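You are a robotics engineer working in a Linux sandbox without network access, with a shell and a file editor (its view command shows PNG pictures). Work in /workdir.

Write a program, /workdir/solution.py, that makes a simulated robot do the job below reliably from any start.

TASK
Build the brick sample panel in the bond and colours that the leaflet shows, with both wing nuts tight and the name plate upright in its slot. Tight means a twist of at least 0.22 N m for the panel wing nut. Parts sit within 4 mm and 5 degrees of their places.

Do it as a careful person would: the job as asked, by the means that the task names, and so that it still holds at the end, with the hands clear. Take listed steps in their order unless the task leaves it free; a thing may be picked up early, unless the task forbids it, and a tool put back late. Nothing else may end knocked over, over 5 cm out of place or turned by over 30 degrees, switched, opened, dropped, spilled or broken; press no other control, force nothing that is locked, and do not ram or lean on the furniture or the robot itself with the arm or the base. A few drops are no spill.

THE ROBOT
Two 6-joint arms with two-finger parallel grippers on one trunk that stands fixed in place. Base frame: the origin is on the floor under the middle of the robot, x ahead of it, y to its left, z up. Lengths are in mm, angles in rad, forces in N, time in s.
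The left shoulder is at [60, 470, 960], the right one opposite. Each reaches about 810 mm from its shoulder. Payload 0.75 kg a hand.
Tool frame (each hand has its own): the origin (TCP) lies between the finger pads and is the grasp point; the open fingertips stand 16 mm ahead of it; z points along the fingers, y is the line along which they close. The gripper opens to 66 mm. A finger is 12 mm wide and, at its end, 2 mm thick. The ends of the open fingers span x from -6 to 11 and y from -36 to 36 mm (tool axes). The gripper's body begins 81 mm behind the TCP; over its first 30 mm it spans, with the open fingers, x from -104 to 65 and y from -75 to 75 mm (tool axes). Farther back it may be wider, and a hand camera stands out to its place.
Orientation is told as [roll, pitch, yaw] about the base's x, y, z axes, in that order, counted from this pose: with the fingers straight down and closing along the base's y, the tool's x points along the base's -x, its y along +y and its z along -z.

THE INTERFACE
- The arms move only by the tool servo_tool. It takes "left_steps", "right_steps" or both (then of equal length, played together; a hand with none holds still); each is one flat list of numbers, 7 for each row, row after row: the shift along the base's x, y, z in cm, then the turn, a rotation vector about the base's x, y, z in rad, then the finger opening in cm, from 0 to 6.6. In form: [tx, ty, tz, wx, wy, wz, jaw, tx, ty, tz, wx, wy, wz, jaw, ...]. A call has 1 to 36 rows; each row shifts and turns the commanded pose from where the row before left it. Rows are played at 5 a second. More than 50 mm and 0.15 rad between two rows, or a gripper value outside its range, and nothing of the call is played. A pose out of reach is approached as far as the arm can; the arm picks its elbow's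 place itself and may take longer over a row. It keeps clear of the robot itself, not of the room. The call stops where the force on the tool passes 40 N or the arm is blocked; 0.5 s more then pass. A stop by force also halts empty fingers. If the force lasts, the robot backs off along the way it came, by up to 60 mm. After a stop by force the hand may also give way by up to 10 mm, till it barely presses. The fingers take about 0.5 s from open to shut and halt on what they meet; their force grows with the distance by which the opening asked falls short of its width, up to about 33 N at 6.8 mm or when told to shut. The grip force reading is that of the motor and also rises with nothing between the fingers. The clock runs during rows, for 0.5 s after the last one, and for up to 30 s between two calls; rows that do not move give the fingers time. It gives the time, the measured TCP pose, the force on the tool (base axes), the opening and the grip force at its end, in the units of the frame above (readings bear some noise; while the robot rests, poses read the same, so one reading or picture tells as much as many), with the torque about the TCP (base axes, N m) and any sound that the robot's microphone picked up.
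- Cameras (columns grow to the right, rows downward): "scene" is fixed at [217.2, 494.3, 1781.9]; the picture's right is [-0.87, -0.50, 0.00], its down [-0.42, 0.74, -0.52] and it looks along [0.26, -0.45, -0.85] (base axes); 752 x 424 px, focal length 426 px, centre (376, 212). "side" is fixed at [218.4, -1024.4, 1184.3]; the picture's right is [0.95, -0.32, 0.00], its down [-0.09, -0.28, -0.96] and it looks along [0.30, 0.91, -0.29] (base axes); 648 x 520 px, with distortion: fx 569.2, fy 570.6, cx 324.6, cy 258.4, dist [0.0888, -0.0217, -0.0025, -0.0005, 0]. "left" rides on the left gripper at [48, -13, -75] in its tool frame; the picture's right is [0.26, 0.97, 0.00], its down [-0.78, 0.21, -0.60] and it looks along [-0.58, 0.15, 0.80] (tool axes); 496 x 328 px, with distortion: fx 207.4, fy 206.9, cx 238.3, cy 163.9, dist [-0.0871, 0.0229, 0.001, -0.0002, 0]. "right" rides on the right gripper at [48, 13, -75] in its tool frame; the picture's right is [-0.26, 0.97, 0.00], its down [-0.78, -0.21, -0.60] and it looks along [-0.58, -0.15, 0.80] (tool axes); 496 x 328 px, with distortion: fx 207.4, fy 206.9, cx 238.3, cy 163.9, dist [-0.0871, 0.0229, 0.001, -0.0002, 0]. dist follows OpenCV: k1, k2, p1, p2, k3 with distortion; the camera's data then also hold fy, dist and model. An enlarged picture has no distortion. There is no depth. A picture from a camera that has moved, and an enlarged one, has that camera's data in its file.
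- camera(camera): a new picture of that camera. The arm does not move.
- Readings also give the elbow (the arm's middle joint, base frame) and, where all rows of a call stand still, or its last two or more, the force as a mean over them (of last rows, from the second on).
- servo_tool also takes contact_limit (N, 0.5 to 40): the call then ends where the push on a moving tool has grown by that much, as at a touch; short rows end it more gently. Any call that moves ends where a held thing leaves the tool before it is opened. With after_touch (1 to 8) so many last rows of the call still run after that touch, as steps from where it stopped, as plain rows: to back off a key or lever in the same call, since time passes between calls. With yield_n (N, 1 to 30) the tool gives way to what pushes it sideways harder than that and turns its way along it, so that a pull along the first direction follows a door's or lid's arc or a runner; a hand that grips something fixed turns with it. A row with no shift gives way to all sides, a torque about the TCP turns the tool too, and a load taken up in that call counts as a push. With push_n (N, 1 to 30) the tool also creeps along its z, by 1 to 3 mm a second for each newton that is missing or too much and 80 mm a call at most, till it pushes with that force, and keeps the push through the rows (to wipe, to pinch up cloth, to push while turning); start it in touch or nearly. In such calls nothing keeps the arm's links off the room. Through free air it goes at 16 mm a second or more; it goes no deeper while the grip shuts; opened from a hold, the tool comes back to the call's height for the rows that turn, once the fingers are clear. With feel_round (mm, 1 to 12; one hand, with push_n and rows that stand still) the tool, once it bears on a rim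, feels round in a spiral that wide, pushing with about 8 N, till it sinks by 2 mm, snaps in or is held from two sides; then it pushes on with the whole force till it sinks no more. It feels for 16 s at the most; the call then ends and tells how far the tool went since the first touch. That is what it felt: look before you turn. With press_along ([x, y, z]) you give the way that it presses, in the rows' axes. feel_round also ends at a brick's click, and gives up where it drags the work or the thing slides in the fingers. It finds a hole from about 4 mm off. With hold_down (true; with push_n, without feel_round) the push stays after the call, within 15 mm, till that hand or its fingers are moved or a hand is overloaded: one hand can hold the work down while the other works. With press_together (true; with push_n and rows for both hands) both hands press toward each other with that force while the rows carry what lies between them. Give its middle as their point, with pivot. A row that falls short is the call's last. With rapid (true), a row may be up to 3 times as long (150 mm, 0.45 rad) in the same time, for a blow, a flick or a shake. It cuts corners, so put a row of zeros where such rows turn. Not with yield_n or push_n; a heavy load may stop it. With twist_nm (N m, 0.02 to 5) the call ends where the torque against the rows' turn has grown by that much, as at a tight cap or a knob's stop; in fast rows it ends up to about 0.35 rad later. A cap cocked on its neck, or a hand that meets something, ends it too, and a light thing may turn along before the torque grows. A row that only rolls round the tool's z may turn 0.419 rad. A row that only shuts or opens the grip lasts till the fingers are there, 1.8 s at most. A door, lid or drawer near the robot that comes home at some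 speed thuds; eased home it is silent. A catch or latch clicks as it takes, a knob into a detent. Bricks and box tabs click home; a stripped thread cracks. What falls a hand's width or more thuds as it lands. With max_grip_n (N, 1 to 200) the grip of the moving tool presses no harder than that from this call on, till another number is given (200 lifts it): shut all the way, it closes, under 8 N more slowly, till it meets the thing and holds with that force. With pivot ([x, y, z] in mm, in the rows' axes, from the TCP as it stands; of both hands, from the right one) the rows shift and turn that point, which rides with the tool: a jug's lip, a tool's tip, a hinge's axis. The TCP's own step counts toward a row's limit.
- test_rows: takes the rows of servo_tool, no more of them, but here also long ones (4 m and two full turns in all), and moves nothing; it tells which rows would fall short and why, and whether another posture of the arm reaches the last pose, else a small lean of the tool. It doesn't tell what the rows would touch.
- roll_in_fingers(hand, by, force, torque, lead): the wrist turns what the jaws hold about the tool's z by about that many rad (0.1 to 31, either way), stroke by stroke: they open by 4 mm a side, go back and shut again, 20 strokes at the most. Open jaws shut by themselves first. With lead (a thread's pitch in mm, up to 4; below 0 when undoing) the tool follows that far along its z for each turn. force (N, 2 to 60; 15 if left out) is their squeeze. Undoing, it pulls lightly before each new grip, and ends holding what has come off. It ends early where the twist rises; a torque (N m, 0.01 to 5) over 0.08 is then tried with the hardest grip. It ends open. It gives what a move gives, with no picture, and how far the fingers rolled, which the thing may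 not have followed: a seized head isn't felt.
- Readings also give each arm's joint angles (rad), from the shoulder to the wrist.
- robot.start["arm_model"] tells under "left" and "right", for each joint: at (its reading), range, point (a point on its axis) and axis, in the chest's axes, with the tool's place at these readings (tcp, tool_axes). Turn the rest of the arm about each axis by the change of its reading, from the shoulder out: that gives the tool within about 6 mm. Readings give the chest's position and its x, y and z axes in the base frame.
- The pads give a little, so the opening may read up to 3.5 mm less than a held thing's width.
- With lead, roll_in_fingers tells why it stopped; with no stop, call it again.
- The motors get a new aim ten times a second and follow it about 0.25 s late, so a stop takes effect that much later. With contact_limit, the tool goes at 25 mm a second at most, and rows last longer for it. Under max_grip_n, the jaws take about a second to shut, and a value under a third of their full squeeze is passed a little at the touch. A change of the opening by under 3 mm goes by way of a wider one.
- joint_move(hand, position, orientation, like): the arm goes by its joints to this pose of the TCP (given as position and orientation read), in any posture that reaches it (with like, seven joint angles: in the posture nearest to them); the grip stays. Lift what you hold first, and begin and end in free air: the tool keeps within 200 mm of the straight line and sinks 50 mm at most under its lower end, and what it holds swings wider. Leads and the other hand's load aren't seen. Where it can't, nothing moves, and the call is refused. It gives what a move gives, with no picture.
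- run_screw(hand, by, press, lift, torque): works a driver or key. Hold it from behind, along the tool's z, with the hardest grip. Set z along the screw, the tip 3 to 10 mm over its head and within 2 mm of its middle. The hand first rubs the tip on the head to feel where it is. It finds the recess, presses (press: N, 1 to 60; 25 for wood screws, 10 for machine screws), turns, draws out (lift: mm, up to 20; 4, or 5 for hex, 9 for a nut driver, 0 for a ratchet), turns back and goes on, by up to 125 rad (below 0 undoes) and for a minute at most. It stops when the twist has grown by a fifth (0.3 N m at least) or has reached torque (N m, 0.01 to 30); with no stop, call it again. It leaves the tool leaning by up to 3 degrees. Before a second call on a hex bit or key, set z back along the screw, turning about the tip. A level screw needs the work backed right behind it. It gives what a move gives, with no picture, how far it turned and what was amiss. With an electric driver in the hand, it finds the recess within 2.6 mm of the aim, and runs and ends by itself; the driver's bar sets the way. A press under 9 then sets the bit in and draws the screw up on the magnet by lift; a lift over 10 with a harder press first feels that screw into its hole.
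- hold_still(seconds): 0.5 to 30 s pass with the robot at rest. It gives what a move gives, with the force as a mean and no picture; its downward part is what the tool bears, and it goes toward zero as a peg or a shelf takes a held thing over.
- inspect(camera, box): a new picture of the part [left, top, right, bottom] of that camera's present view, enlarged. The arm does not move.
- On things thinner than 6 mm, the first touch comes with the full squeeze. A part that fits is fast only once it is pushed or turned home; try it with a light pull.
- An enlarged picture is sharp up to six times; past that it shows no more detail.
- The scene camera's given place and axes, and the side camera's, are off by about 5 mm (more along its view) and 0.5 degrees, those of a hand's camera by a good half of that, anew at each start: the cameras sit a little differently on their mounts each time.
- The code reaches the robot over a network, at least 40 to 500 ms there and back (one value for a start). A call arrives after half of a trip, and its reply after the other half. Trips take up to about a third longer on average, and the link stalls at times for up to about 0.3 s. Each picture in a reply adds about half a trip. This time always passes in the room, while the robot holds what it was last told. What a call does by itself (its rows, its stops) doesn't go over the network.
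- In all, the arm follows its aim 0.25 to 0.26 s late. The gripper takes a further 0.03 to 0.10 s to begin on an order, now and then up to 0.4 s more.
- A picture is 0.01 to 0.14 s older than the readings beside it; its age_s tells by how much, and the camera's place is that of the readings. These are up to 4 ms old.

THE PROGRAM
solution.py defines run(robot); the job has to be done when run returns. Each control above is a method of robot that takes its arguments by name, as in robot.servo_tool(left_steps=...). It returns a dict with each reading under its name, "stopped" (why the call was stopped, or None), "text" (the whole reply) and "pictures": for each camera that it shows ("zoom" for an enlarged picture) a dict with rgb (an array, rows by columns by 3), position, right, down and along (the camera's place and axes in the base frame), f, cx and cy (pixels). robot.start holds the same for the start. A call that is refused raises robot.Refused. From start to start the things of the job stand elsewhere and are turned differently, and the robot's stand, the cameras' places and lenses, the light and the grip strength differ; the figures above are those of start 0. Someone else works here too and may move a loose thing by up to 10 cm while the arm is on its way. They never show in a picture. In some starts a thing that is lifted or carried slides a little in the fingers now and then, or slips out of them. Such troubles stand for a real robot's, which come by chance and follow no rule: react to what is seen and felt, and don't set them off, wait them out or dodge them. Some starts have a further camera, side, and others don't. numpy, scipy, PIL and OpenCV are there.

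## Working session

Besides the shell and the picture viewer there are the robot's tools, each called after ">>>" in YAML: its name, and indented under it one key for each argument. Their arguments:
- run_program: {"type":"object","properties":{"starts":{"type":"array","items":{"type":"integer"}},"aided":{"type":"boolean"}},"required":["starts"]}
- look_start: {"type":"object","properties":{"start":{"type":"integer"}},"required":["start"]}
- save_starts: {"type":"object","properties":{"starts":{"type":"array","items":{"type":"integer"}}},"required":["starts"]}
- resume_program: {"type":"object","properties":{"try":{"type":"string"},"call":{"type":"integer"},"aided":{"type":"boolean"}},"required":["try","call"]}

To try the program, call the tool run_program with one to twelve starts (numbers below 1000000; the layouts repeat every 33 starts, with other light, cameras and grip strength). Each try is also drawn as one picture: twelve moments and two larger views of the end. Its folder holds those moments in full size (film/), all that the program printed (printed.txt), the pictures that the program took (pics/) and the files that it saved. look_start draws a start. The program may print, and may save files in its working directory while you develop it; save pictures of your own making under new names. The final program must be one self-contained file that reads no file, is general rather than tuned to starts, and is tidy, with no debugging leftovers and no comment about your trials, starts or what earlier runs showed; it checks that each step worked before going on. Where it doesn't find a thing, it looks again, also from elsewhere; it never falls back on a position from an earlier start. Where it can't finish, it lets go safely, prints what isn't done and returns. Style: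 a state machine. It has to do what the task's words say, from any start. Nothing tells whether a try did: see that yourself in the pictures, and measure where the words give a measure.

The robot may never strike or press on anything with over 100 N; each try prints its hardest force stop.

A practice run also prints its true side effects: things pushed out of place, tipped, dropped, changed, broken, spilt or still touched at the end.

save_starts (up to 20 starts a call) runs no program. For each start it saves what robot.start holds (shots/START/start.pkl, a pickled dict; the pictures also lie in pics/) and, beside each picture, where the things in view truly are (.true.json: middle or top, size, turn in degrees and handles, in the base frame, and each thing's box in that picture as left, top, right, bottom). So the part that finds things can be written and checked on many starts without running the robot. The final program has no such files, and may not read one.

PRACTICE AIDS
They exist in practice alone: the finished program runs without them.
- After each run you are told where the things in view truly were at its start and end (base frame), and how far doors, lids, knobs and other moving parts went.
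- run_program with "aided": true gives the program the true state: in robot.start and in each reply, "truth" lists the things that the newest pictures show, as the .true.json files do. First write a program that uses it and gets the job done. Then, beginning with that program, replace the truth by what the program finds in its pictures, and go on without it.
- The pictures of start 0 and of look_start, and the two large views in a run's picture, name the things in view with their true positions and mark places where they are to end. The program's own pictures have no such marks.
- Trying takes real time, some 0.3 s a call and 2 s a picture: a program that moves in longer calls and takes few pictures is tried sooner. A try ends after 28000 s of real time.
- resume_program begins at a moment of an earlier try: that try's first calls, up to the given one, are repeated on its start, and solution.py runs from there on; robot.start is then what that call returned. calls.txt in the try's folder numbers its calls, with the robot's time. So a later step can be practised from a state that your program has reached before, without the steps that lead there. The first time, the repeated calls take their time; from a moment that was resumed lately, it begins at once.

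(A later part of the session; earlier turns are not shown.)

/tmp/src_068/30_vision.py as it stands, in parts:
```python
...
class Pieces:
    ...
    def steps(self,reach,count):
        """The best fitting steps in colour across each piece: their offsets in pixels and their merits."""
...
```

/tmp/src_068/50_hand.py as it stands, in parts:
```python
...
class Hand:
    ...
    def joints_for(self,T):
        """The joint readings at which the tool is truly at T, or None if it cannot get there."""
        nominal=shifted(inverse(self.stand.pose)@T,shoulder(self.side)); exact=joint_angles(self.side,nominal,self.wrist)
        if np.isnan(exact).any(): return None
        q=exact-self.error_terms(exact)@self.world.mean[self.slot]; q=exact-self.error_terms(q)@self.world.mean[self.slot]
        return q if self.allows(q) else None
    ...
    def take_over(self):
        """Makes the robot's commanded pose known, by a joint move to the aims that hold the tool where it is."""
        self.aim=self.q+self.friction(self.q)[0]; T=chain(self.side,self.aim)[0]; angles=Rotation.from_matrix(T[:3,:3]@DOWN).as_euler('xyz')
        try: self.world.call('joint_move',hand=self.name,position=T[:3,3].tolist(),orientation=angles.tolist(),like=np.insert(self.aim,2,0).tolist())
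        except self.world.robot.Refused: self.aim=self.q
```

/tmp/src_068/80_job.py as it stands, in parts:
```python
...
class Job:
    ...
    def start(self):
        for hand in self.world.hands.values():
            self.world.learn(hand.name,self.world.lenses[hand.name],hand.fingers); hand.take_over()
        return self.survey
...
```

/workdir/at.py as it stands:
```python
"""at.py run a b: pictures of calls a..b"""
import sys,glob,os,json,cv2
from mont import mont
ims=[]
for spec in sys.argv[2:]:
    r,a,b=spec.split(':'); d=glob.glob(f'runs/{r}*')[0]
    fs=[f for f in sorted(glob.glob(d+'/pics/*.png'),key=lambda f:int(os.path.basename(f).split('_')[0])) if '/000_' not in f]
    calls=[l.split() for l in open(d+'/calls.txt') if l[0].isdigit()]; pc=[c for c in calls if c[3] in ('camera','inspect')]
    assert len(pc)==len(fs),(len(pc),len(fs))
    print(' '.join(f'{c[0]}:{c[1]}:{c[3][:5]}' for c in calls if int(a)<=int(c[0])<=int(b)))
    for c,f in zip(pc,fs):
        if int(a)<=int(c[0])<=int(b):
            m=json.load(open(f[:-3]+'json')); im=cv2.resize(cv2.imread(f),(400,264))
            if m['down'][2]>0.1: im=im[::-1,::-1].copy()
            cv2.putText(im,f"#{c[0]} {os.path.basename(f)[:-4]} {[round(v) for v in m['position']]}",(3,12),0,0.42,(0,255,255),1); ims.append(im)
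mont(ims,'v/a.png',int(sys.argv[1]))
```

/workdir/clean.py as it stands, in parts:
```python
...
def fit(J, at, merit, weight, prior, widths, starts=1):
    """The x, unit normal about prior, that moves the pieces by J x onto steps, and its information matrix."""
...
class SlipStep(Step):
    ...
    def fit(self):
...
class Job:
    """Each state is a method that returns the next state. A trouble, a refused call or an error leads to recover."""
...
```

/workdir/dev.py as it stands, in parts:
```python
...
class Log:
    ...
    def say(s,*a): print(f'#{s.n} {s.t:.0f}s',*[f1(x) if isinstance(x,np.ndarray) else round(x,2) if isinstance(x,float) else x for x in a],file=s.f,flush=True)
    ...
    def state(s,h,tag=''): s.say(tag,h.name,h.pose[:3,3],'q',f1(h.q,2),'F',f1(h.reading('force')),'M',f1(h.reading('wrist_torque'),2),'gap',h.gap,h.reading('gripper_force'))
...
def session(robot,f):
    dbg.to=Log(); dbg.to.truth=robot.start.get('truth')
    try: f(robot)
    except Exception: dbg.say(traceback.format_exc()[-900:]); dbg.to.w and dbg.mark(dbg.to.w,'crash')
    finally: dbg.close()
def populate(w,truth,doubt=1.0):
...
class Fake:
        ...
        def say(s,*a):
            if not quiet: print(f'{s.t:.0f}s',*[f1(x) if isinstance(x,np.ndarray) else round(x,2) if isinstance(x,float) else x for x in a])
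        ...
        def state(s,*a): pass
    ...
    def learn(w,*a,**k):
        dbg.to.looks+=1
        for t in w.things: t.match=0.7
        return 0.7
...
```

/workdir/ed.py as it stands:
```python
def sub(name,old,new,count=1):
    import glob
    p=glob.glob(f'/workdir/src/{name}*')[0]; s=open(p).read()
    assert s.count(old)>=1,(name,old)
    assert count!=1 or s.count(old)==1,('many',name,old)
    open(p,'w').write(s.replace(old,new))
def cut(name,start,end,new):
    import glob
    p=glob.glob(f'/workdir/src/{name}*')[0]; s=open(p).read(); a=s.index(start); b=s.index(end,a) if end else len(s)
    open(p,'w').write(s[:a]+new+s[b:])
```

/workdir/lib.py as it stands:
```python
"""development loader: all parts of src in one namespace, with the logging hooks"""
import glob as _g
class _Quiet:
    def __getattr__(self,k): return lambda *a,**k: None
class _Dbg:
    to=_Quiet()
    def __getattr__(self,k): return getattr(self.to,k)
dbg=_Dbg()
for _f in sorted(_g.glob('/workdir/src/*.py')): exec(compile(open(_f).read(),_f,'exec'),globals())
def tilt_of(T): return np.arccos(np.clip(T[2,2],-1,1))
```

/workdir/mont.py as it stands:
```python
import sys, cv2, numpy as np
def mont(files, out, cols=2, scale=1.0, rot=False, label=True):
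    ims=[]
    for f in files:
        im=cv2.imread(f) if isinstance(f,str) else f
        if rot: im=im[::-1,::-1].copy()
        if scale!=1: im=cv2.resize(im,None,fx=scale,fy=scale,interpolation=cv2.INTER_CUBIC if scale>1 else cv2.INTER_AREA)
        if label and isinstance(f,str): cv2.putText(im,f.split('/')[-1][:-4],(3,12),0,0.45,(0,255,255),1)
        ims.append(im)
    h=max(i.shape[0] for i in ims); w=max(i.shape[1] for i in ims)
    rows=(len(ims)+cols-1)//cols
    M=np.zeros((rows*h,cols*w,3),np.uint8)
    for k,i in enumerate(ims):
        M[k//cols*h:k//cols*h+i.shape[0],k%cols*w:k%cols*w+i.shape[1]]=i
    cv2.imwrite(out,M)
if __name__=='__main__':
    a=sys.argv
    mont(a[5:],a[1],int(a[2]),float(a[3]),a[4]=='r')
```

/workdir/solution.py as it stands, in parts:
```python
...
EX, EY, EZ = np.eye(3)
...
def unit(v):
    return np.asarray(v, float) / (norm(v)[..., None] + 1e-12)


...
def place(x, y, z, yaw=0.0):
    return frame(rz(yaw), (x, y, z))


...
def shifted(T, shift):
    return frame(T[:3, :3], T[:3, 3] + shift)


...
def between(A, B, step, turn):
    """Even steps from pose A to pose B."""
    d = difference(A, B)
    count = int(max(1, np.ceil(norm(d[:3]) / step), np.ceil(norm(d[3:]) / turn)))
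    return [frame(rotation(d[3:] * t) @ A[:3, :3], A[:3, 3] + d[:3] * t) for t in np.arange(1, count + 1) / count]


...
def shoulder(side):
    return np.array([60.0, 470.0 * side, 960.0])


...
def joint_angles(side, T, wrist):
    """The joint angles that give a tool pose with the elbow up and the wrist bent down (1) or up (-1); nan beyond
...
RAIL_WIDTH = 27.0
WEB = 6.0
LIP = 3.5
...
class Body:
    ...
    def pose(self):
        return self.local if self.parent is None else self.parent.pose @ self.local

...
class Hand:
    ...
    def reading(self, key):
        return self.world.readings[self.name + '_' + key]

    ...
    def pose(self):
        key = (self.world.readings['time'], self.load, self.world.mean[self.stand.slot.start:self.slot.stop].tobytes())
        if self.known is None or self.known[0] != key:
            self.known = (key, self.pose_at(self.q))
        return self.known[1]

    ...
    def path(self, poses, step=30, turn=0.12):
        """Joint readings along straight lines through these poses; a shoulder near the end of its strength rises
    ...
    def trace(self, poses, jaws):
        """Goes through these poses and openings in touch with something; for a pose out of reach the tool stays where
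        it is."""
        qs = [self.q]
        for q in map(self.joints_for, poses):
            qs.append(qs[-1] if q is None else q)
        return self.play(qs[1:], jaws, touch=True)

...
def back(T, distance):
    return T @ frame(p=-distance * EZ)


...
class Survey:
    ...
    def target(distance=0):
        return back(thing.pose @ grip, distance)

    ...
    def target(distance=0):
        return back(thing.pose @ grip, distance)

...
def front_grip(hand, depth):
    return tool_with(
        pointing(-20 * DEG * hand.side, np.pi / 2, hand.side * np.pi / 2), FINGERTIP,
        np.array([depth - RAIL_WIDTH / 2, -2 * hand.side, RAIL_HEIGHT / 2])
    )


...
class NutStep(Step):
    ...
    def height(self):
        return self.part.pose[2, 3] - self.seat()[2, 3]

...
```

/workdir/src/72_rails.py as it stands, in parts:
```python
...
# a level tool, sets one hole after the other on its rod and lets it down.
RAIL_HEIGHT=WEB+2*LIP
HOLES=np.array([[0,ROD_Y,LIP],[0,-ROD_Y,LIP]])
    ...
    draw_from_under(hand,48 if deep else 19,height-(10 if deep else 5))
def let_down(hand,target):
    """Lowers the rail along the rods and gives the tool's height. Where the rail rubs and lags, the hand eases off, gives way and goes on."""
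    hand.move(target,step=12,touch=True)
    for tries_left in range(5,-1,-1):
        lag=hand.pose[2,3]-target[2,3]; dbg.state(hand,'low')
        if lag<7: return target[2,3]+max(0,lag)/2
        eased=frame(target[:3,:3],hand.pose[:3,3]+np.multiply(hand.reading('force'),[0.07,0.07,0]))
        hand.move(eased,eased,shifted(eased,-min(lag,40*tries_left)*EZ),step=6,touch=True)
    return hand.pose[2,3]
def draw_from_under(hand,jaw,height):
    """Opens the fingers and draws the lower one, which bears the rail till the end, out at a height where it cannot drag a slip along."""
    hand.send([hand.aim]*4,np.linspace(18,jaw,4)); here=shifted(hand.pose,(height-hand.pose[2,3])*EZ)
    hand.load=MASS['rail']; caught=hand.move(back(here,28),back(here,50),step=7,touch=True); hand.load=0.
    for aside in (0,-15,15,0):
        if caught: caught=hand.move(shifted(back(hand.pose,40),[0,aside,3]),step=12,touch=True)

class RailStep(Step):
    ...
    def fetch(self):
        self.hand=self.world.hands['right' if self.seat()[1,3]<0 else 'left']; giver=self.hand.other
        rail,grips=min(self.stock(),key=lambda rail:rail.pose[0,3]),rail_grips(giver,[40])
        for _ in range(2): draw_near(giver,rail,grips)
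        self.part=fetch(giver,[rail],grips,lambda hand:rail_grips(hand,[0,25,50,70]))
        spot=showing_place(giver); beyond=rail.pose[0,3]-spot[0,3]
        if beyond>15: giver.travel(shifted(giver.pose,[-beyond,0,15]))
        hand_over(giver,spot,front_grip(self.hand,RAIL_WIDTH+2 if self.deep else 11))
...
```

>>> run_program:
  starts: [331,335,336,337]

```text
start 331: the program ran to its end; ended at 328 s after 166 calls; force stops 12, the hardest at 68 N; side effects: panel rail is still touched; picture: runs/070_start331/film.png
truly, at the start (base frame, mm): brick slip middle [394.0, 313.0, 768.0], turned -88.0 degrees; brick slip middle [469.0, -415.0, 768.0], turned -84.0 degrees; joint rail middle [386.0, -41.0, 746.0], turned -88.0 degrees; half brick slip middle [584.0, 260.0, 768.0], turned -79.0 degrees; brick slip middle [399.0, -427.0, 768.0], turned -78.0 degrees; half brick slip middle [657.0, 253.0, 768.0], turned -97.0 degrees; joint rail middle [448.0, -20.0, 746.0], turned -88.0 degrees; brick slip middle [524.0, 291.0, 768.0], turned -90.0 degrees; brick slip middle [527.0, -464.0, 768.0], turned -88.0 degrees; joint rail middle [513.0, -68.0, 746.0], turned -93.0 degrees; half brick slip middle [580.0, -348.0, 768.0], turned -96.0 degrees; brick slip middle [480.0, 347.0, 768.0], turned -89.0 degrees; half brick slip middle [645.0, -385.0, 768.0], turned -97.0 degrees; joint rail middle [583.0, -47.0, 746.0], turned -90.0 degrees; name plate middle [690.0, 275.0, 768.0], turned -90.0 degrees; panel wing nut middle [644.0, -506.0, 751.0], turned -119.0 degrees
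truly, at the end (base frame, mm): brick slip middle [394.0, 313.0, 768.0], turned -88.0 degrees; brick slip middle [670.0, -163.0, 782.0], turned -90.0 degrees; joint rail middle [670.0, -60.0, 975.0], turned -90.0 degrees; half brick slip middle [584.0, 260.0, 768.0], turned -79.0 degrees; brick slip middle [399.0, -427.0, 768.0], turned -78.0 degrees; half brick slip middle [657.0, 253.0, 768.0], turned -97.0 degrees; joint rail middle [448.0, -20.0, 746.0], turned -88.0 degrees; brick slip middle [671.0, 43.0, 782.0], turned -90.0 degrees; brick slip middle [527.0, -464.0, 768.0], turned -88.0 degrees; joint rail middle [513.0, -68.0, 746.0], turned -93.0 degrees; half brick slip middle [580.0, -348.0, 768.0], turned -96.0 degrees; brick slip middle [480.0, 347.0, 768.0], turned -89.0 degrees; half brick slip middle [645.0, -385.0, 768.0], turned -97.0 degrees; joint rail middle [583.0, -47.0, 746.0], turned -90.0 degrees; name plate middle [690.0, 275.0, 768.0], turned -90.0 degrees; panel wing nut middle [644.0, -506.0, 751.0], turned -119.0 degrees
Trouble: the right hand cannot reach a pose
Trouble: the right hand has met something
Trouble: the right hand has met something
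Trouble: there is no place to put the rail down
Trouble: there is no place to put the rail down
Trouble: there is no place to put the rail down
Trouble: there is no place to put the rail down
Trouble: there is no place to put the rail down
Trouble: there is no place to put the rail down
Trouble: the right hand has met something
Not done: the rail on course 1
Not done: the half red slip 1 of course 2
Not done: the full buff slip 2 of course 2
Not done: the half red slip 3 of course 2
Not done: the rail on course 2
Not done: the full brown slip 1 of course 3
Not done: the full brown slip 2 of course 3
Not done: the rail on course 3
Not done: the half buff slip 1 of course 4
Not done: the full red slip 2 of course 4
Not done: the half buff slip 3 of course 4
Not done: the rail on course 4
Not done: the name plate
Not done: the right wing nut
Not done: the left wing nut

start 335: the program ran to its end; ended at 1691 s after 833 calls; force stops 1, the hardest at 40 N; side effects: none; picture: runs/070_start335/film.png
truly, at the start (base frame, mm): brick slip middle [353.0, 342.0, 768.0], turned -83.0 degrees; brick slip middle [432.0, -385.0, 768.0], turned -91.0 degrees; joint rail middle [350.0, 1.0, 746.0], turned -88.0 degrees; half brick slip middle [537.0, 303.0, 768.0], turned -92.0 degrees; brick slip middle [358.0, -388.0, 768.0], turned -81.0 degrees; half brick slip middle [594.0, 298.0, 768.0], turned -83.0 degrees; joint rail middle [412.0, 14.0, 746.0], turned -89.0 degrees; brick slip middle [470.0, 344.0, 768.0], turned -93.0 degrees; brick slip middle [473.0, -402.0, 768.0], turned -92.0 degrees; joint rail middle [466.0, -32.0, 746.0], turned -91.0 degrees; half brick slip middle [539.0, -317.0, 768.0], turned -92.0 degrees; brick slip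 middle [410.0, 390.0, 768.0], turned -88.0 degrees; half brick slip middle [597.0, -332.0, 768.0], turned -105.0 degrees; joint rail middle [528.0, -23.0, 746.0], turned -93.0 degrees; name plate middle [640.0, 325.0, 768.0], turned -90.0 degrees; panel wing nut middle [547.0, -470.0, 751.0], turned -108.0 degrees
truly, at the end (base frame, mm): brick slip middle [620.0, 93.0, 908.0], turned -90.0 degrees; brick slip middle [620.0, -113.0, 908.0], turned -90.0 degrees; joint rail middle [620.0, -11.0, 814.0], turned -90.0 degrees; half brick slip middle [620.0, 144.0, 845.0], turned -90.0 degrees; brick slip middle [620.0, -9.0, 845.0], turned -90.0 degrees; half brick slip middle [620.0, -164.0, 845.0], turned -90.0 degrees; joint rail middle [620.0, -11.0, 877.0], turned -90.0 degrees; brick slip middle [620.0, 93.0, 782.0], turned -90.0 degrees; brick slip middle [620.0, -113.0, 782.0], turned -90.0 degrees; joint rail middle [620.0, -10.0, 940.0], turned -90.0 degrees; half brick slip middle [620.0, 144.0, 971.0], turned -89.0 degrees; brick slip middle [621.0, -9.0, 971.0], turned -90.0 degrees; half brick slip middle [620.0, -164.0, 971.0], turned -90.0 degrees; joint rail middle [620.0, -11.0, 1003.0], turned -90.0 degrees; name plate middle [573.0, -11.0, 768.0], turned -90.0 degrees; panel wing nut middle [620.0, -219.0, 1017.0], turned -161.0 degrees
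Trouble: the right hand has met something
Trouble: the nut is not where it was

start 336: the program ran to its end; ended at 1946 s after 888 calls; force stops 0; side effects: none; picture: runs/070_start336/film.png
truly, at the start (base frame, mm): brick slip middle [354.0, 350.0, 768.0], turned -92.0 degrees; brick slip middle [415.0, -368.0, 768.0], turned -89.0 degrees; joint rail middle [347.0, -78.0, 746.0], turned -87.0 degrees; half brick slip middle [541.0, 322.0, 768.0], turned -91.0 degrees; brick slip middle [364.0, -420.0, 768.0], turned -90.0 degrees; half brick slip middle [684.0, 206.0, 768.0], turned -75.0 degrees; joint rail middle [413.0, -14.0, 746.0], turned -91.0 degrees; brick slip middle [484.0, 402.0, 768.0], turned -89.0 degrees; brick slip middle [472.0, -391.0, 768.0], turned -91.0 degrees; joint rail middle [464.0, 5.0, 746.0], turned -89.0 degrees; half brick slip middle [518.0, -340.0, 768.0], turned -96.0 degrees; brick slip middle [439.0, 397.0, 768.0], turned -93.0 degrees; half brick slip middle [570.0, -308.0, 768.0], turned -82.0 degrees; joint rail middle [512.0, -42.0, 746.0], turned -90.0 degrees; name plate middle [640.0, 325.0, 768.0], turned -90.0 degrees; panel wing nut middle [523.0, -464.0, 751.0], turned -116.0 degrees
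truly, at the end (base frame, mm): brick slip middle [620.0, 93.0, 782.0], turned -90.0 degrees; brick slip middle [620.0, -113.0, 782.0], turned -90.0 degrees; joint rail middle [620.0, -10.0, 814.0], turned -90.0 degrees; half brick slip middle [620.0, 144.0, 845.0], turned -90.0 degrees; brick slip middle [620.0, -9.0, 845.0], turned -90.0 degrees; half brick slip middle [620.0, -164.0, 845.0], turned -90.0 degrees; joint rail middle [620.0, -11.0, 877.0], turned -90.0 degrees; brick slip middle [620.0, 93.0, 908.0], turned -90.0 degrees; brick slip middle [620.0, -113.0, 908.0], turned -90.0 degrees; joint rail middle [620.0, -11.0, 940.0], turned -90.0 degrees; half brick slip middle [620.0, 144.0, 971.0], turned -90.0 degrees; brick slip middle [621.0, -9.0, 971.0], turned -90.0 degrees; half brick slip middle [621.0, -164.0, 971.0], turned -90.0 degrees; joint rail middle [621.0, -11.0, 1002.0], turned -90.0 degrees; name plate middle [572.0, -11.0, 768.0], turned -90.0 degrees; panel wing nut middle [620.0, -219.0, 1017.0], turned 157.0 degrees
Trouble: the left hand cannot reach a pose
Trouble: the left hand cannot reach a pose
Trouble: the full brown has left the fingers

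start 337: the program ran to its end; ended at 313 s after 138 calls; force stops 5, the hardest at 50 N; side effects: panel rail is still touched; picture: runs/070_start337/film.png
truly, at the start (base frame, mm): brick slip middle [345.0, 360.0, 768.0], turned -83.0 degrees; brick slip middle [418.0, -414.0, 768.0], turned -98.0 degrees; joint rail middle [360.0, 6.0, 746.0], turned -90.0 degrees; half brick slip middle [541.0, 304.0, 768.0], turned -88.0 degrees; brick slip middle [338.0, -405.0, 768.0], turned -90.0 degrees; half brick slip middle [597.0, 301.0, 768.0], turned -97.0 degrees; joint rail middle [408.0, -3.0, 746.0], turned -90.0 degrees; brick slip middle [486.0, 353.0, 768.0], turned -92.0 degrees; brick slip middle [479.0, -387.0, 768.0], turned -95.0 degrees; joint rail middle [459.0, -22.0, 746.0], turned -90.0 degrees; half brick slip middle [538.0, -315.0, 768.0], turned -89.0 degrees; brick slip middle [437.0, 338.0, 768.0], turned -94.0 degrees; half brick slip middle [582.0, -337.0, 768.0], turned -91.0 degrees; joint rail middle [518.0, 1.0, 746.0], turned -90.0 degrees; name plate middle [640.0, 325.0, 768.0], turned -90.0 degrees; panel wing nut middle [529.0, -422.0, 751.0], turned -97.0 degrees
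truly, at the end (base frame, mm): brick slip middle [345.0, 360.0, 768.0], turned -83.0 degrees; brick slip middle [418.0, -414.0, 768.0], turned -98.0 degrees; joint rail middle [620.0, -10.0, 895.0], turned -90.0 degrees; half brick slip middle [541.0, 304.0, 768.0], turned -88.0 degrees; brick slip middle [338.0, -405.0, 768.0], turned -90.0 degrees; half brick slip middle [597.0, 301.0, 768.0], turned -97.0 degrees; joint rail middle [408.0, -3.0, 746.0], turned -90.0 degrees; brick slip middle [620.0, 93.0, 782.0], turned -90.0 degrees; brick slip middle [620.0, -113.0, 782.0], turned -90.0 degrees; joint rail middle [459.0, -22.0, 746.0], turned -90.0 degrees; half brick slip middle [538.0, -315.0, 768.0], turned -89.0 degrees; brick slip middle [437.0, 338.0, 768.0], turned -94.0 degrees; half brick slip middle [582.0, -337.0, 768.0], turned -91.0 degrees; joint rail middle [518.0, 1.0, 746.0], turned -90.0 degrees; name plate middle [640.0, 325.0, 768.0], turned -90.0 degrees; panel wing nut middle [529.0, -422.0, 751.0], turned -97.0 degrees
Trouble: the right hand cannot reach a pose
Trouble: the right hand has met something
Trouble: the right hand has met something
Trouble: there is no place to put the rail down
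Trouble: there is no place to put the rail down
Trouble: there is no place to put the rail down
Trouble: there is no place to put the rail down
Trouble: there is no place to put the rail down
Trouble: there is no place to put the rail down
Trouble: the right hand has met something
Not done: the rail on course 1
Not done: the half red slip 1 of course 2
Not done: the full buff slip 2 of course 2
Not done: the half red slip 3 of course 2
Not done: the rail on course 2
Not done: the full brown slip 1 of course 3
Not done: the full brown slip 2 of course 3
Not done: the rail on course 3
Not done: the half buff slip 1 of course 4
Not done: the full red slip 2 of course 4
Not done: the half buff slip 3 of course 4
Not done: the rail on course 4
Not done: the name plate
Not done: the right wing nut
Not done: the left wing nut
```

```bash
cd /workdir; python3 at.py 4 070_start337:88:138 070_start331:92:135; grep -h " low \|low right" runs/066*/log.txt runs/065*/log.txt | cut -c1-170 | head -20; cat > /tmp/t7.py <<'EOF'
import sys; sys.path.insert(0,'/workdir')
from solution import *
class R: side=-1
for b in ((620,-10),(670,-60),(620,-60)):
    for z in (1020,975,940,900,870,850,840):
        print(b,z,joint_angles(-1,place(*b,z)@front_grip(R,RAIL_WIDTH+2),1).round(2),joint_angles(-1,back(place(*b,z)@front_grip(R,RAIL_WIDTH+2),50),1).round(2))
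EOF
python3 /tmp/t7.py
```

```text
88:245.1:servo 89:245.3:camer 90:245.7:camer 91:246.2:inspe 92:247.7:servo 93:247.9:camer 94:249.7:servo 95:249.9:camer 96:251.3:servo 97:252.6:servo 98:254.3:servo 99:254.5:camer 100:254.9:camer 101:260.1:servo 102:262.5:servo 103:263.7:hold_ 104:263.9:inspe 105:264.3:inspe 106:265.7:servo 107:266.8:servo 108:267.9:servo 109:268.1:inspe 110:268.5:inspe 111:270.0:servo 112:271.1:servo 113:272.6:servo 114:272.8:inspe 115:274.7:servo 116:274.9:inspe 117:275.2:inspe 118:279.2:servo 119:282.3:servo 120:284.4:servo 121:285.3:joint 122:286.2:joint 123:289.4:servo 124:290.8:servo 125:291.7:joint 126:292.6:joint 127:295.8:servo 128:297.2:servo 129:298.2:joint 130:299.1:joint 131:302.3:servo 132:303.8:servo 133:304.7:joint 134:305.6:joint 135:309.5:servo 136:311.0:servo 137:311.9:joint 138:312.8:joint
92:233.5:camer 93:233.7:camer 94:234.0:inspe 95:235.4:servo 96:235.5:camer 97:236.8:servo 98:238.2:servo 99:238.3:camer 100:239.6:servo 101:240.6:servo 102:242.3:servo 103:242.4:camer 104:242.6:camer 105:247.7:servo 106:250.8:servo 107:251.9:hold_ 108:252.1:inspe 109:252.3:inspe 110:253.6:servo 111:254.6:servo 112:255.7:servo 113:255.8:inspe 114:256.1:inspe 115:257.3:servo 116:258.4:servo 117:259.4:servo 118:261.0:servo 119:261.1:inspe 120:266.2:servo 121:266.3:inspe 122:267.7:servo 123:267.9:inspe 124:268.2:inspe 125:271.6:servo 126:272.5:joint 127:273.3:joint 128:276.4:servo 129:277.7:servo 130:278.5:joint 131:279.4:joint 132:282.5:servo 133:284.7:servo 134:285.5:joint 135:286.4:joint
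#38 160s low full brown est [608.2 89.3 792.5] yaw -0.1 tilt 18.1 | true [614 87 793] 0.0 18
#62 195s low full brown est [607.8 -109.5 790.9] yaw 0.8 tilt 15.4 | true [613 -113 792] 1.0 15
#113 262s low right [614.5 -8.0 854.1] q [0.81 1.13 1.09 -2.44 0.76 1.04] F [-4.8 -4.6 0.9] M [-0.02 0.15 0.04] gap 12.6 29.1
#36 150s low full brown est [616.4 84.9 789.6] yaw -0.7 tilt 17.7 | true [613 91 789] 0.0 18
#60 180s low full brown est [613.8 -118.2 790.6] yaw -0.5 tilt 16.0 | true [614 -113 790] 0.0 16
#114 242s low right [619.9 -15.3 855.7] q [0.83 1.15 1.07 -2.47 0.78 1.05] F [-5.1 -5.2 0.4] M [-0.02 0.09 0.01] gap 12.9 22.1
#40 161s low full brown est [653.2 45.8 794.7] yaw 0.5 tilt 26.5 | true [662 39 794] 0.0 26
#67 200s low full brown est [653.9 -155.3 792.0] yaw 0.8 tilt 18.6 | true [662 -163 793] 0.0 18
#120 272s low right [666.7 -50.0 892.5] q [0.69 1.12 1.03 -2.64 0.73 1.17] F [-19.7 -13.0 17.8] M [-0.61 0.20 -0.14] gap 12.8 33.1
#39 167s low full brown est [611.6 87.0 794.2] yaw -0.6 tilt 18.3 | true [615 90 794] 0.0 18
#64 207s low full brown est [607.3 -114.1 785.5] yaw -0.3 tilt 13.4 | true [612 -113 785] 0.0 13
#121 294s low right [614.0 -10.4 853.2] q [0.82 1.12 1.10 -2.43 0.75 1.04] F [-4.7 -5.3 1.1] M [0.03 0.15 0.06] gap 12.5 33.1
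#37 156s low full brown est [614.5 83.3 790.5] yaw -0.2 tilt 18.0 | true [616 90 790] 0.0 18
#64 193s low full brown est [614.4 -114.6 796.3] yaw 0.3 tilt 16.7 | true [615 -113 796] 0.0 16
#116 260s low right [619.1 -11.7 854.2] q [0.80 1.14 1.06 -2.40 0.78 1.01] F [-4.2 -5.4 0.2] M [-0.08 0.06 0.19] gap 12.4 33.1
#140 291s low half red est [611.8 138.2 854.4] yaw 0.0 tilt 20.3 | true [611 139 855] 0.0 20
#163 328s low full buff est [612.7 -18.2 856.0] yaw 0.2 tilt 20.3 | true [612 -18 856] 0.0 20
#224 429s low half red est [611.7 -164.4 851.7] yaw 0.7 tilt 16.4 | true [611 -164 852] 1.0 16
#279 498s low right [620.5 -13.2 916.8] q [0.79 0.99 1.15 -2.40 0.72 0.98] F [-4.0 -4.6 0.8] M [-0.01 0.11 0.06] gap 12.6 33.0
#302 530s low full brown est [617.7 88.5 924.4] yaw 0.2 tilt 18.5 | true [616 91 924] 0.0 19
(620, -10) 1020 [ 0.81  0.8   1.11 -2.16  0.57  0.67] [ 0.86  0.65  1.4  -2.26  0.68  0.81]
(620, -10) 975 [ 0.81  0.87  1.14 -2.27  0.62  0.81] [ 0.86  0.72  1.42 -2.35  0.75  0.93]
(620, -10) 940 [ 0.81  0.93  1.14 -2.34  0.67  0.89] [ 0.86  0.79  1.42 -2.4   0.8   1.  ]
(620, -10) 900 [ 0.81  1.01  1.12 -2.39  0.72  0.96] [ 0.86  0.88  1.41 -2.44  0.85  1.06]
(620, -10) 870 [ 0.81  1.08  1.09 -2.42  0.75  1.  ] [ 0.86  0.95  1.38 -2.47  0.89  1.1 ]
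(620, -10) 850 [ 0.81  1.13  1.07 -2.44  0.76  1.02] [ 0.86  1.    1.36 -2.48  0.91  1.13]
(620, -10) 840 [ 0.81  1.16  1.05 -2.45  0.77  1.03] [ 0.86  1.03  1.35 -2.49  0.92  1.14]
(670, -60) 1020 [ 0.68  0.81  1.09 -2.32  0.46  0.81] [ 0.71  0.65  1.4  -2.44  0.59  0.96]
(670, -60) 975 [ 0.68  0.88  1.12 -2.45  0.53  0.95] [ 0.71  0.72  1.42 -2.53  0.67  1.07]
(670, -60) 940 [ 0.68  0.94  1.12 -2.51  0.59  1.02] [ 0.71  0.79  1.42 -2.58  0.73  1.13]
(670, -60) 900 [ 0.68  1.02  1.1  -2.56  0.64  1.09] [ 0.71  0.88  1.41 -2.62  0.79  1.18]
(670, -60) 870 [ 0.68  1.09  1.07 -2.59  0.67  1.12] [ 0.71  0.95  1.38 -2.64  0.83  1.22]
(670, -60) 850 [ 0.68  1.14  1.05 -2.6   0.69  1.14] [ 0.71  1.    1.36 -2.65  0.86  1.23]
(670, -60) 840 [ 0.68  1.17  1.03 -2.61  0.7   1.15] [ 0.71  1.03  1.35 -2.66  0.87  1.24]
(620, -60) 1020 [ 0.74  0.67  1.35 -2.38  0.59  0.9 ] [ 0.79  0.54  1.6  -2.42  0.7   0.98]
(620, -60) 975 [ 0.74  0.75  1.37 -2.47  0.66  1.01] [ 0.79  0.62  1.62 -2.5   0.78  1.08]
(620, -60) 940 [ 0.74  0.82  1.37 -2.52  0.72  1.08] [ 0.79  0.7   1.62 -2.54  0.85  1.14]
(620, -60) 900 [ 0.74  0.91  1.35 -2.56  0.78  1.14] [ 0.79  0.79  1.61 -2.58  0.91  1.2 ]
(620, -60) 870 [ 0.74  0.98  1.33 -2.59  0.82  1.17] [ 0.79  0.87  1.58 -2.6   0.96  1.24]
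(620, -60) 850 [ 0.74  1.03  1.31 -2.6   0.84  1.19] [ 0.79  0.92  1.56 -2.61  0.98  1.25]
(620, -60) 840 [ 0.74  1.05  1.29 -2.61  0.85  1.2 ] [ 0.79  0.95  1.55 -2.61  1.    1.26]
```

View /workdir/v/a.png

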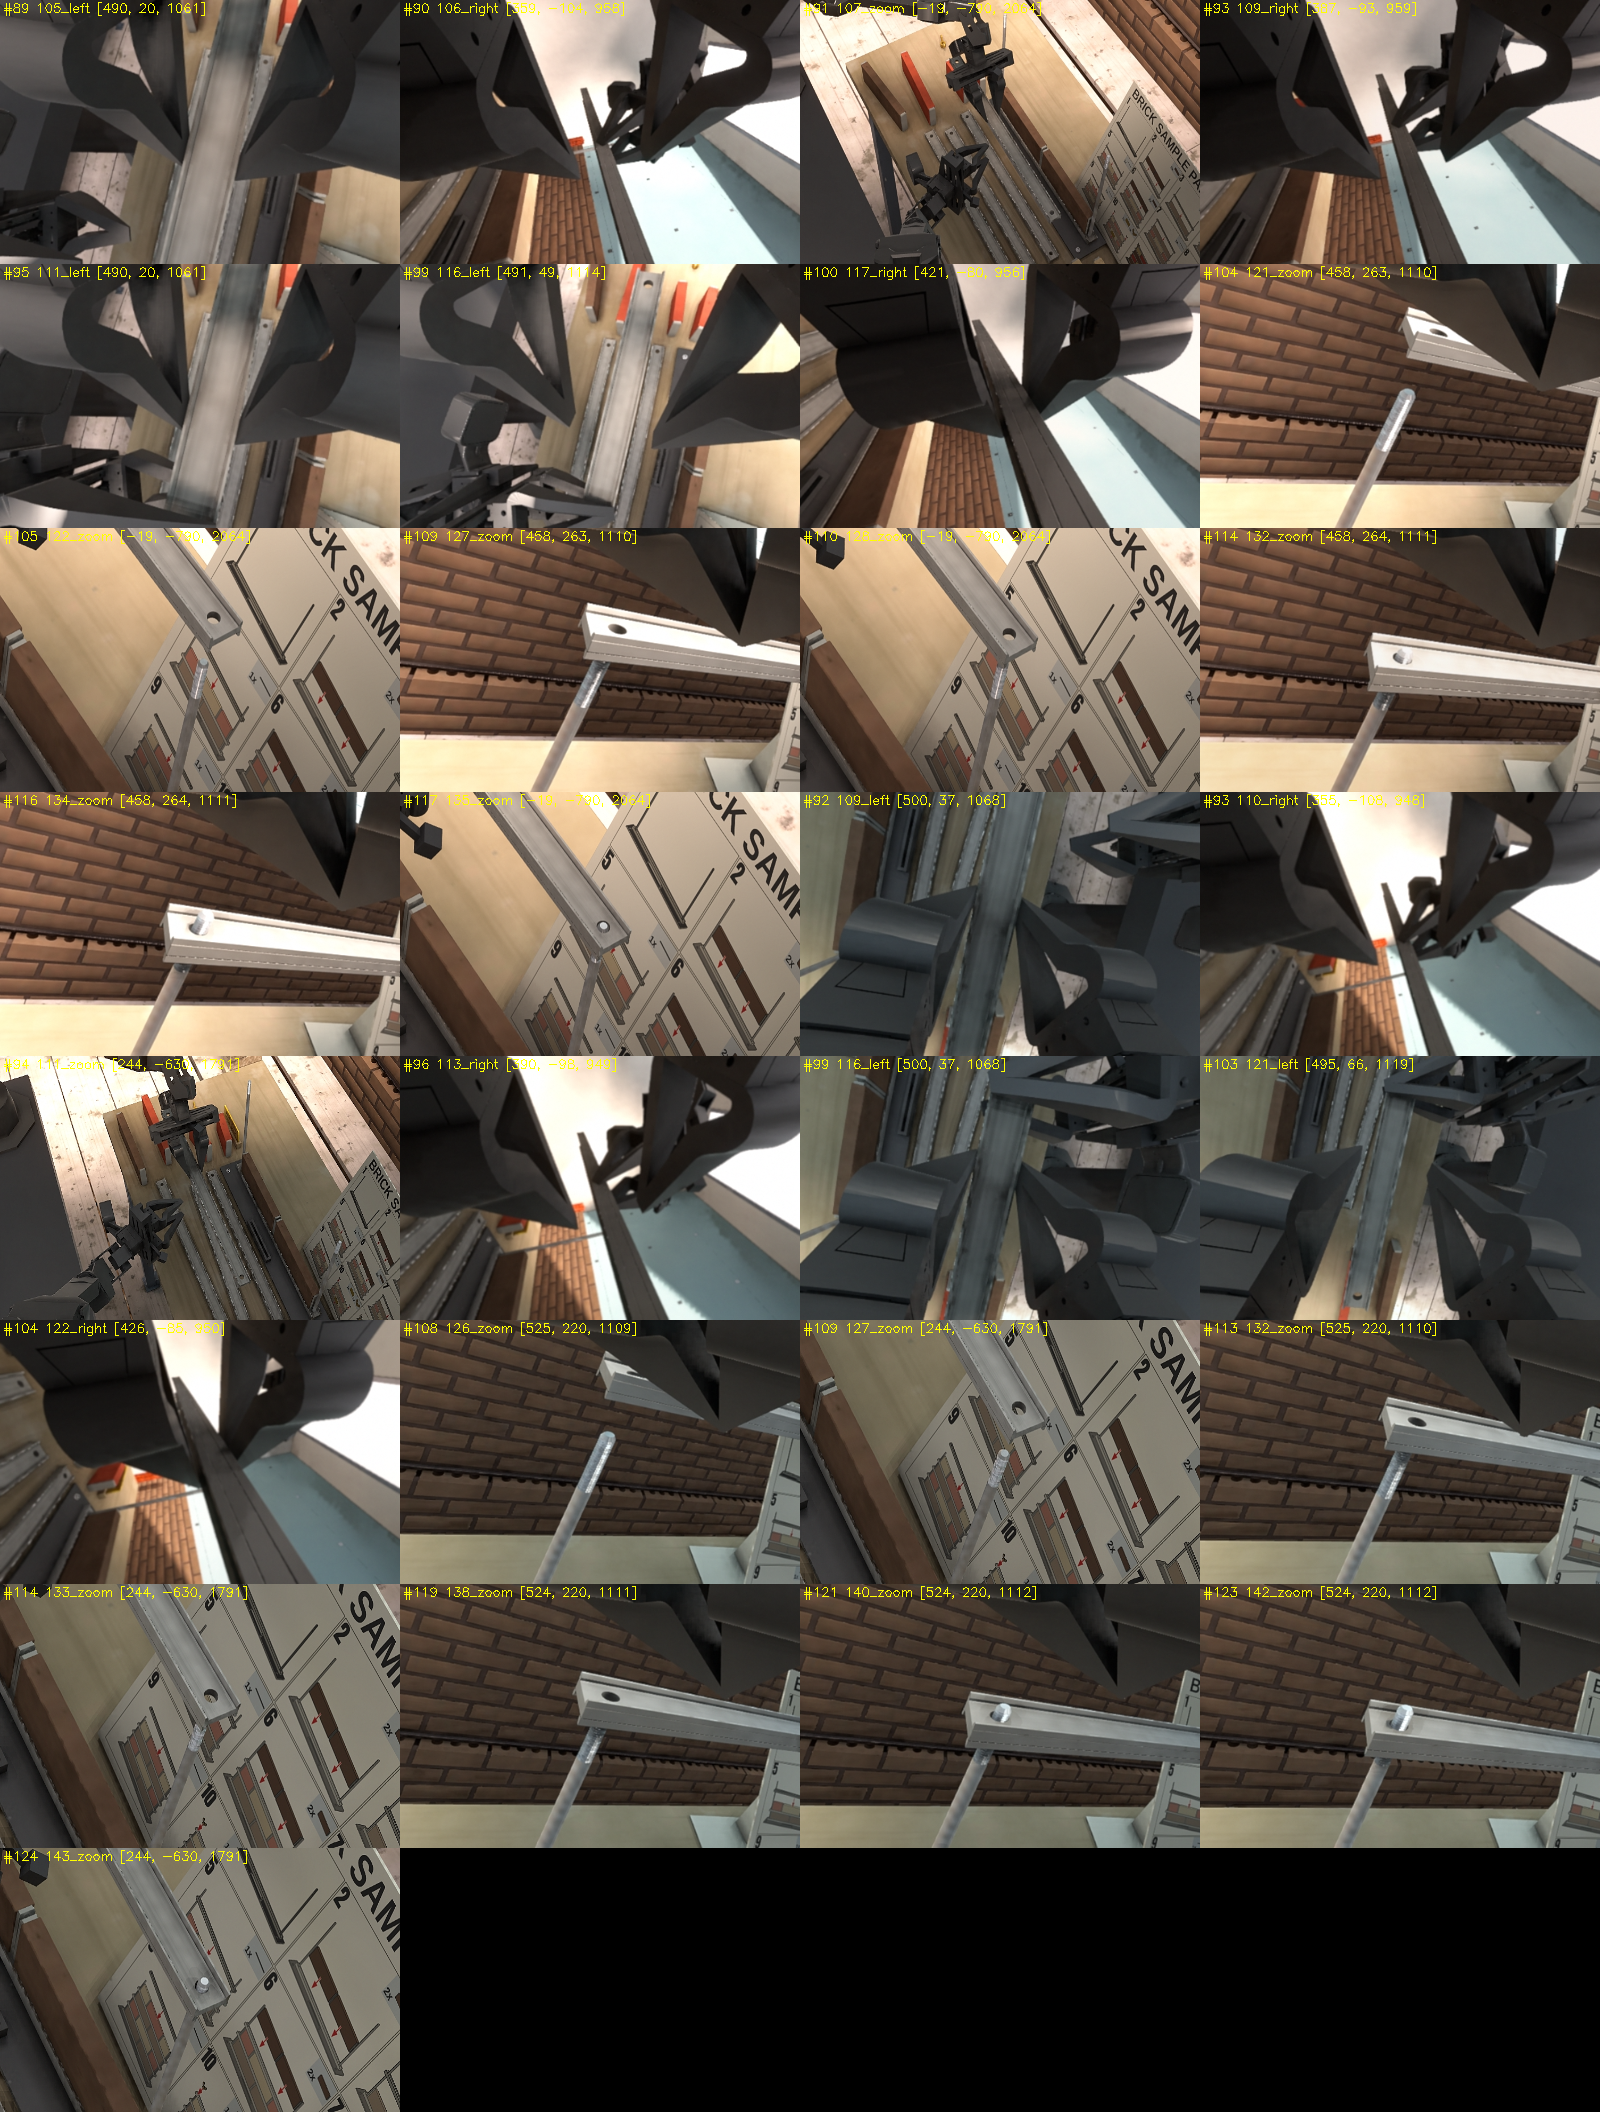

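```bash
cd /workdir && cp solution.py /tmp/solution_070.py && cat > /tmp/e4.py <<'EOF'
import sys; sys.path.insert(0,'/workdir')
from ed import *
s=open('/workdir/src/72_rails.py').read(); a=s.index('def let_down'); b=s.index('def draw_from_under')
s=s[:a]+'''def let_down(hand,target):
    """Lowers the rail along the rods in stages, and gives the tool's height. The soft arm reaches farther out when it is held back,
    so a rail that rubs may wedge. Where it lags, the hand gives way to the rods' push, toward its shoulder or away from it."""
    inward=unit((shoulder(hand.side)-target[:3,3])*[1,1,0]); above=max(0,hand.pose[2,3]-target[2,3]); given,stage=0.5,30
    aim=shifted(target,above*EZ)
    for _ in range(18):
        above=max(0,above-stage); last,aim=aim,shifted(target,above*EZ+given*inward)
        stopped=hand.trace(between(last,aim,10,1)+[aim],None); lag=hand.pose[2,3]-aim[2,3]; push=inward@hand.reading('force')
        dbg.say('down',float(above),'given',float(given),'lag',float(lag),'push',float(push),'off',float(inward@(hand.pose-aim)[:3,3]),np.array(hand.reading('force')),hand.q*100,stopped)
        if lag<7 and not above: break
        if lag>5: given+=1.5 if stopped or push>IDLE_PUSH else -0.8
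        if stopped: aim,above=shifted(aim,lag*EZ),above+lag
        stage=30 if stopped or lag<12 else 0
    return target[2,3]+(max(0,lag)/2 if lag<15 else lag)+above
'''+s[b:]
s=s.replace("RAIL_HEIGHT=WEB+2*LIP","RAIL_HEIGHT,IDLE_PUSH=WEB+2*LIP,7.")
open('/workdir/src/72_rails.py','w').write(s)
EOF
python3 /tmp/e4.py; cat build.py | head -40; ls -t *.py tests 2>/dev/null | head -12; tail -25 runs/066_start149/solution.py; tail -30 runs/063_start100/solution.py
```

```text
"""src/*.py -> one formatted file without the logging hooks.  build.py [out]"""
import ast,glob,io,re,sys,textwrap,tokenize,collections
W=120; P=ast._Precedence
class Strip(ast.NodeTransformer):
    def visit_Expr(s,n):
        v=n.value
        if isinstance(v,ast.Constant): v.value=' '.join(v.value.split())
        return None if isinstance(v,ast.Call) and isinstance(v.func,ast.Attribute) and getattr(v.func.value,'id','')=='dbg' else n
def names(n): return {ast.unparse(x) for x in ast.walk(n) if isinstance(x,(ast.Name,ast.Attribute))}
def split_assign(n):
    if isinstance(n,ast.Assign) and len(n.targets)==1 and isinstance(n.targets[0],ast.Tuple) and isinstance(n.value,ast.Tuple):
        T,V=n.targets[0].elts,n.value.elts
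        if len(T)==len(V) and not any(isinstance(x,ast.Starred) for x in T+V) and all(isinstance(t,ast.Name) or len(T)<3 or not any(isinstance(c,ast.Call) for v in V for c in ast.walk(v)) for t in T):
            if all(isinstance(t,ast.Name) or not any(isinstance(c,ast.Call) for v in V[i+1:] for c in ast.walk(v)) for i,t in enumerate(T)) and not any(ast.unparse(t) in names(v) for i,t in enumerate(T) for v in V[i+1:]):
                return [ast.copy_location(ast.Assign([t],v),n) for t,v in zip(T,V)]
    return [n]
def tidy(node,depth=0):
    for field in ('body','orelse','finalbody','handlers'):
        body=getattr(node,field,None)
        if isinstance(body,list):
            new=[]
            for n in body:
                tidy(n,depth+1); new+=split_assign(n) if isinstance(n,ast.Assign) and (depth==0 or len(ast.unparse(n))+4*depth>96) else [n]
            setattr(node,field,new)
class U(ast._Unparser):
    def visit_Return(s,n):
        if n.value: s.set_precedence(P.TUPLE,n.value)
        super().visit_Return(n)
    def visit_Assign(s,n):
        if isinstance(n.targets[0],ast.Tuple): s.set_precedence(P.TUPLE,n.value)
        super().visit_Assign(n)
    def visit_Call(s,n):
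        if len(n.args)==1 and isinstance(n.args[0],ast.GeneratorExp) and not n.keywords:
            s.set_precedence(P.ATOM,n.func); s.traverse(n.func); s.traverse(n.args[0])
        else: super().visit_Call(n)
    def visit_BoolOp(s,n):
        op=s.boolops[n.op.__class__.__name__]; pr=s.boolop_precedence[op]
        with s.require_parens(pr,n):
            def one(v): s.set_precedence(P.NOT,v); s.traverse(v)
            s.interleave(lambda:s.write(f' {op} '),one,n.values)
solution.py
t33.py
at.py
endv.py
clean.py
t42.py
t41.py
dev.py
t40.py
multi.py
t32.py
t39.py
import sys; sys.path.insert(0,'/workdir')
from dev import *
def run(robot): session(robot,test)
def test(robot):
    job=Job(robot); job.steps=job.steps[:3]; plain=lib.draw_from_under
    for i in range(4):
        try: os.mkdir(f'/tmp/tok66_{i}'); break
        except OSError: pass
    print('variant',i)
    if i%2: lib.draw_from_under=lambda hand,jaw,height: plain(hand,54,height-12)
    job.run()
import sys; sys.path.insert(0,'/workdir')
from dev import *
def run(robot): session(robot,test)
def test(robot):
    job=Job(robot); w=job.world; populate(w,robot.start['truth']); L,R=w.hands['left'],w.hands['right']
    for h in w.hands.values(): w.learn(h.name,w.lenses[h.name],h.fingers)
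    for n in w.lenses: w.learn(n,w.lenses[n])
    for h in w.hands.values(): h.take_over()
    for name,x,y in LOOKOUTS[-1:]+LOOKOUTS[:3]:
        h=w.hands[name]; h.travel(viewpoint(h,[[x,y,770]],[min(x-110,420),0.9*y,1150],[]),0); w.look(name)
    s=job.steps[14]; own=s.least_lean; s.least_lean=lambda g:max(own(g),28*DEG)
    def loop():
        s.mends=0
        while not s.check() and s.mends<3: s.mends+=1; dbg.say('MEND'); s.mend()
        dbg.true(s.part,'RESULT')
    s.fetch(); up=s.stand_up
    def wrong():
        R.move(s.at(0,0,6,0),step=4,touch=True); R.settle(s.at(0,-2.5,5,0),tolerance=0.7); R.move(s.at(0,-2.5,-1,-2*DEG),s.at(-3,-2.5,-3,-2*DEG),step=3,touch=True); s.look(); dbg.true(s.part,'wrong'); up()
    if int(loose(w,['rail'])[0].pose[0,3]+0.5)!=398: s.stand_up=wrong
    s.fit(); loop()
```

```bash
cd /workdir && cat > solution.py <<'EOF'
import sys; sys.path.insert(0,'/workdir')
from dev import *
def run(robot): session(robot,test)
def test(robot):
    job=Job(robot); w=job.world; populate(w,robot.start['truth']); L,R=w.hands['left'],w.hands['right']
    for h in w.hands.values(): w.learn(h.name,w.lenses[h.name],h.fingers)
    for n in ('scene','left','right'): w.learn(n,w.lenses[n])
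    for h in w.hands.values(): h.take_over()
    s=job.steps[2]; own=lib.let_down
    def trials(hand,target):
        inward=unit((shoulder(hand.side)-target[:3,3])*[1,1,0]); top=hand.pose[2,3]-target[2,3]-20
        dbg.say('target q',hand.joints_for(target))
        for off in (0,-2.5,2.5,-5):
            h=own(hand,shifted(target,off*inward)); dbg.say('RESULT',off,float(h-target[2,3]))
            if off!=-5:
                T=shifted(target,-1.5*inward); hand.trace(between(T,shifted(T,top*EZ),12,1),None); dbg.state(hand,'up')
        return h
    lib.let_down=trials; s.fetch(); s.fit()
EOF
```

```text
(no output)
```

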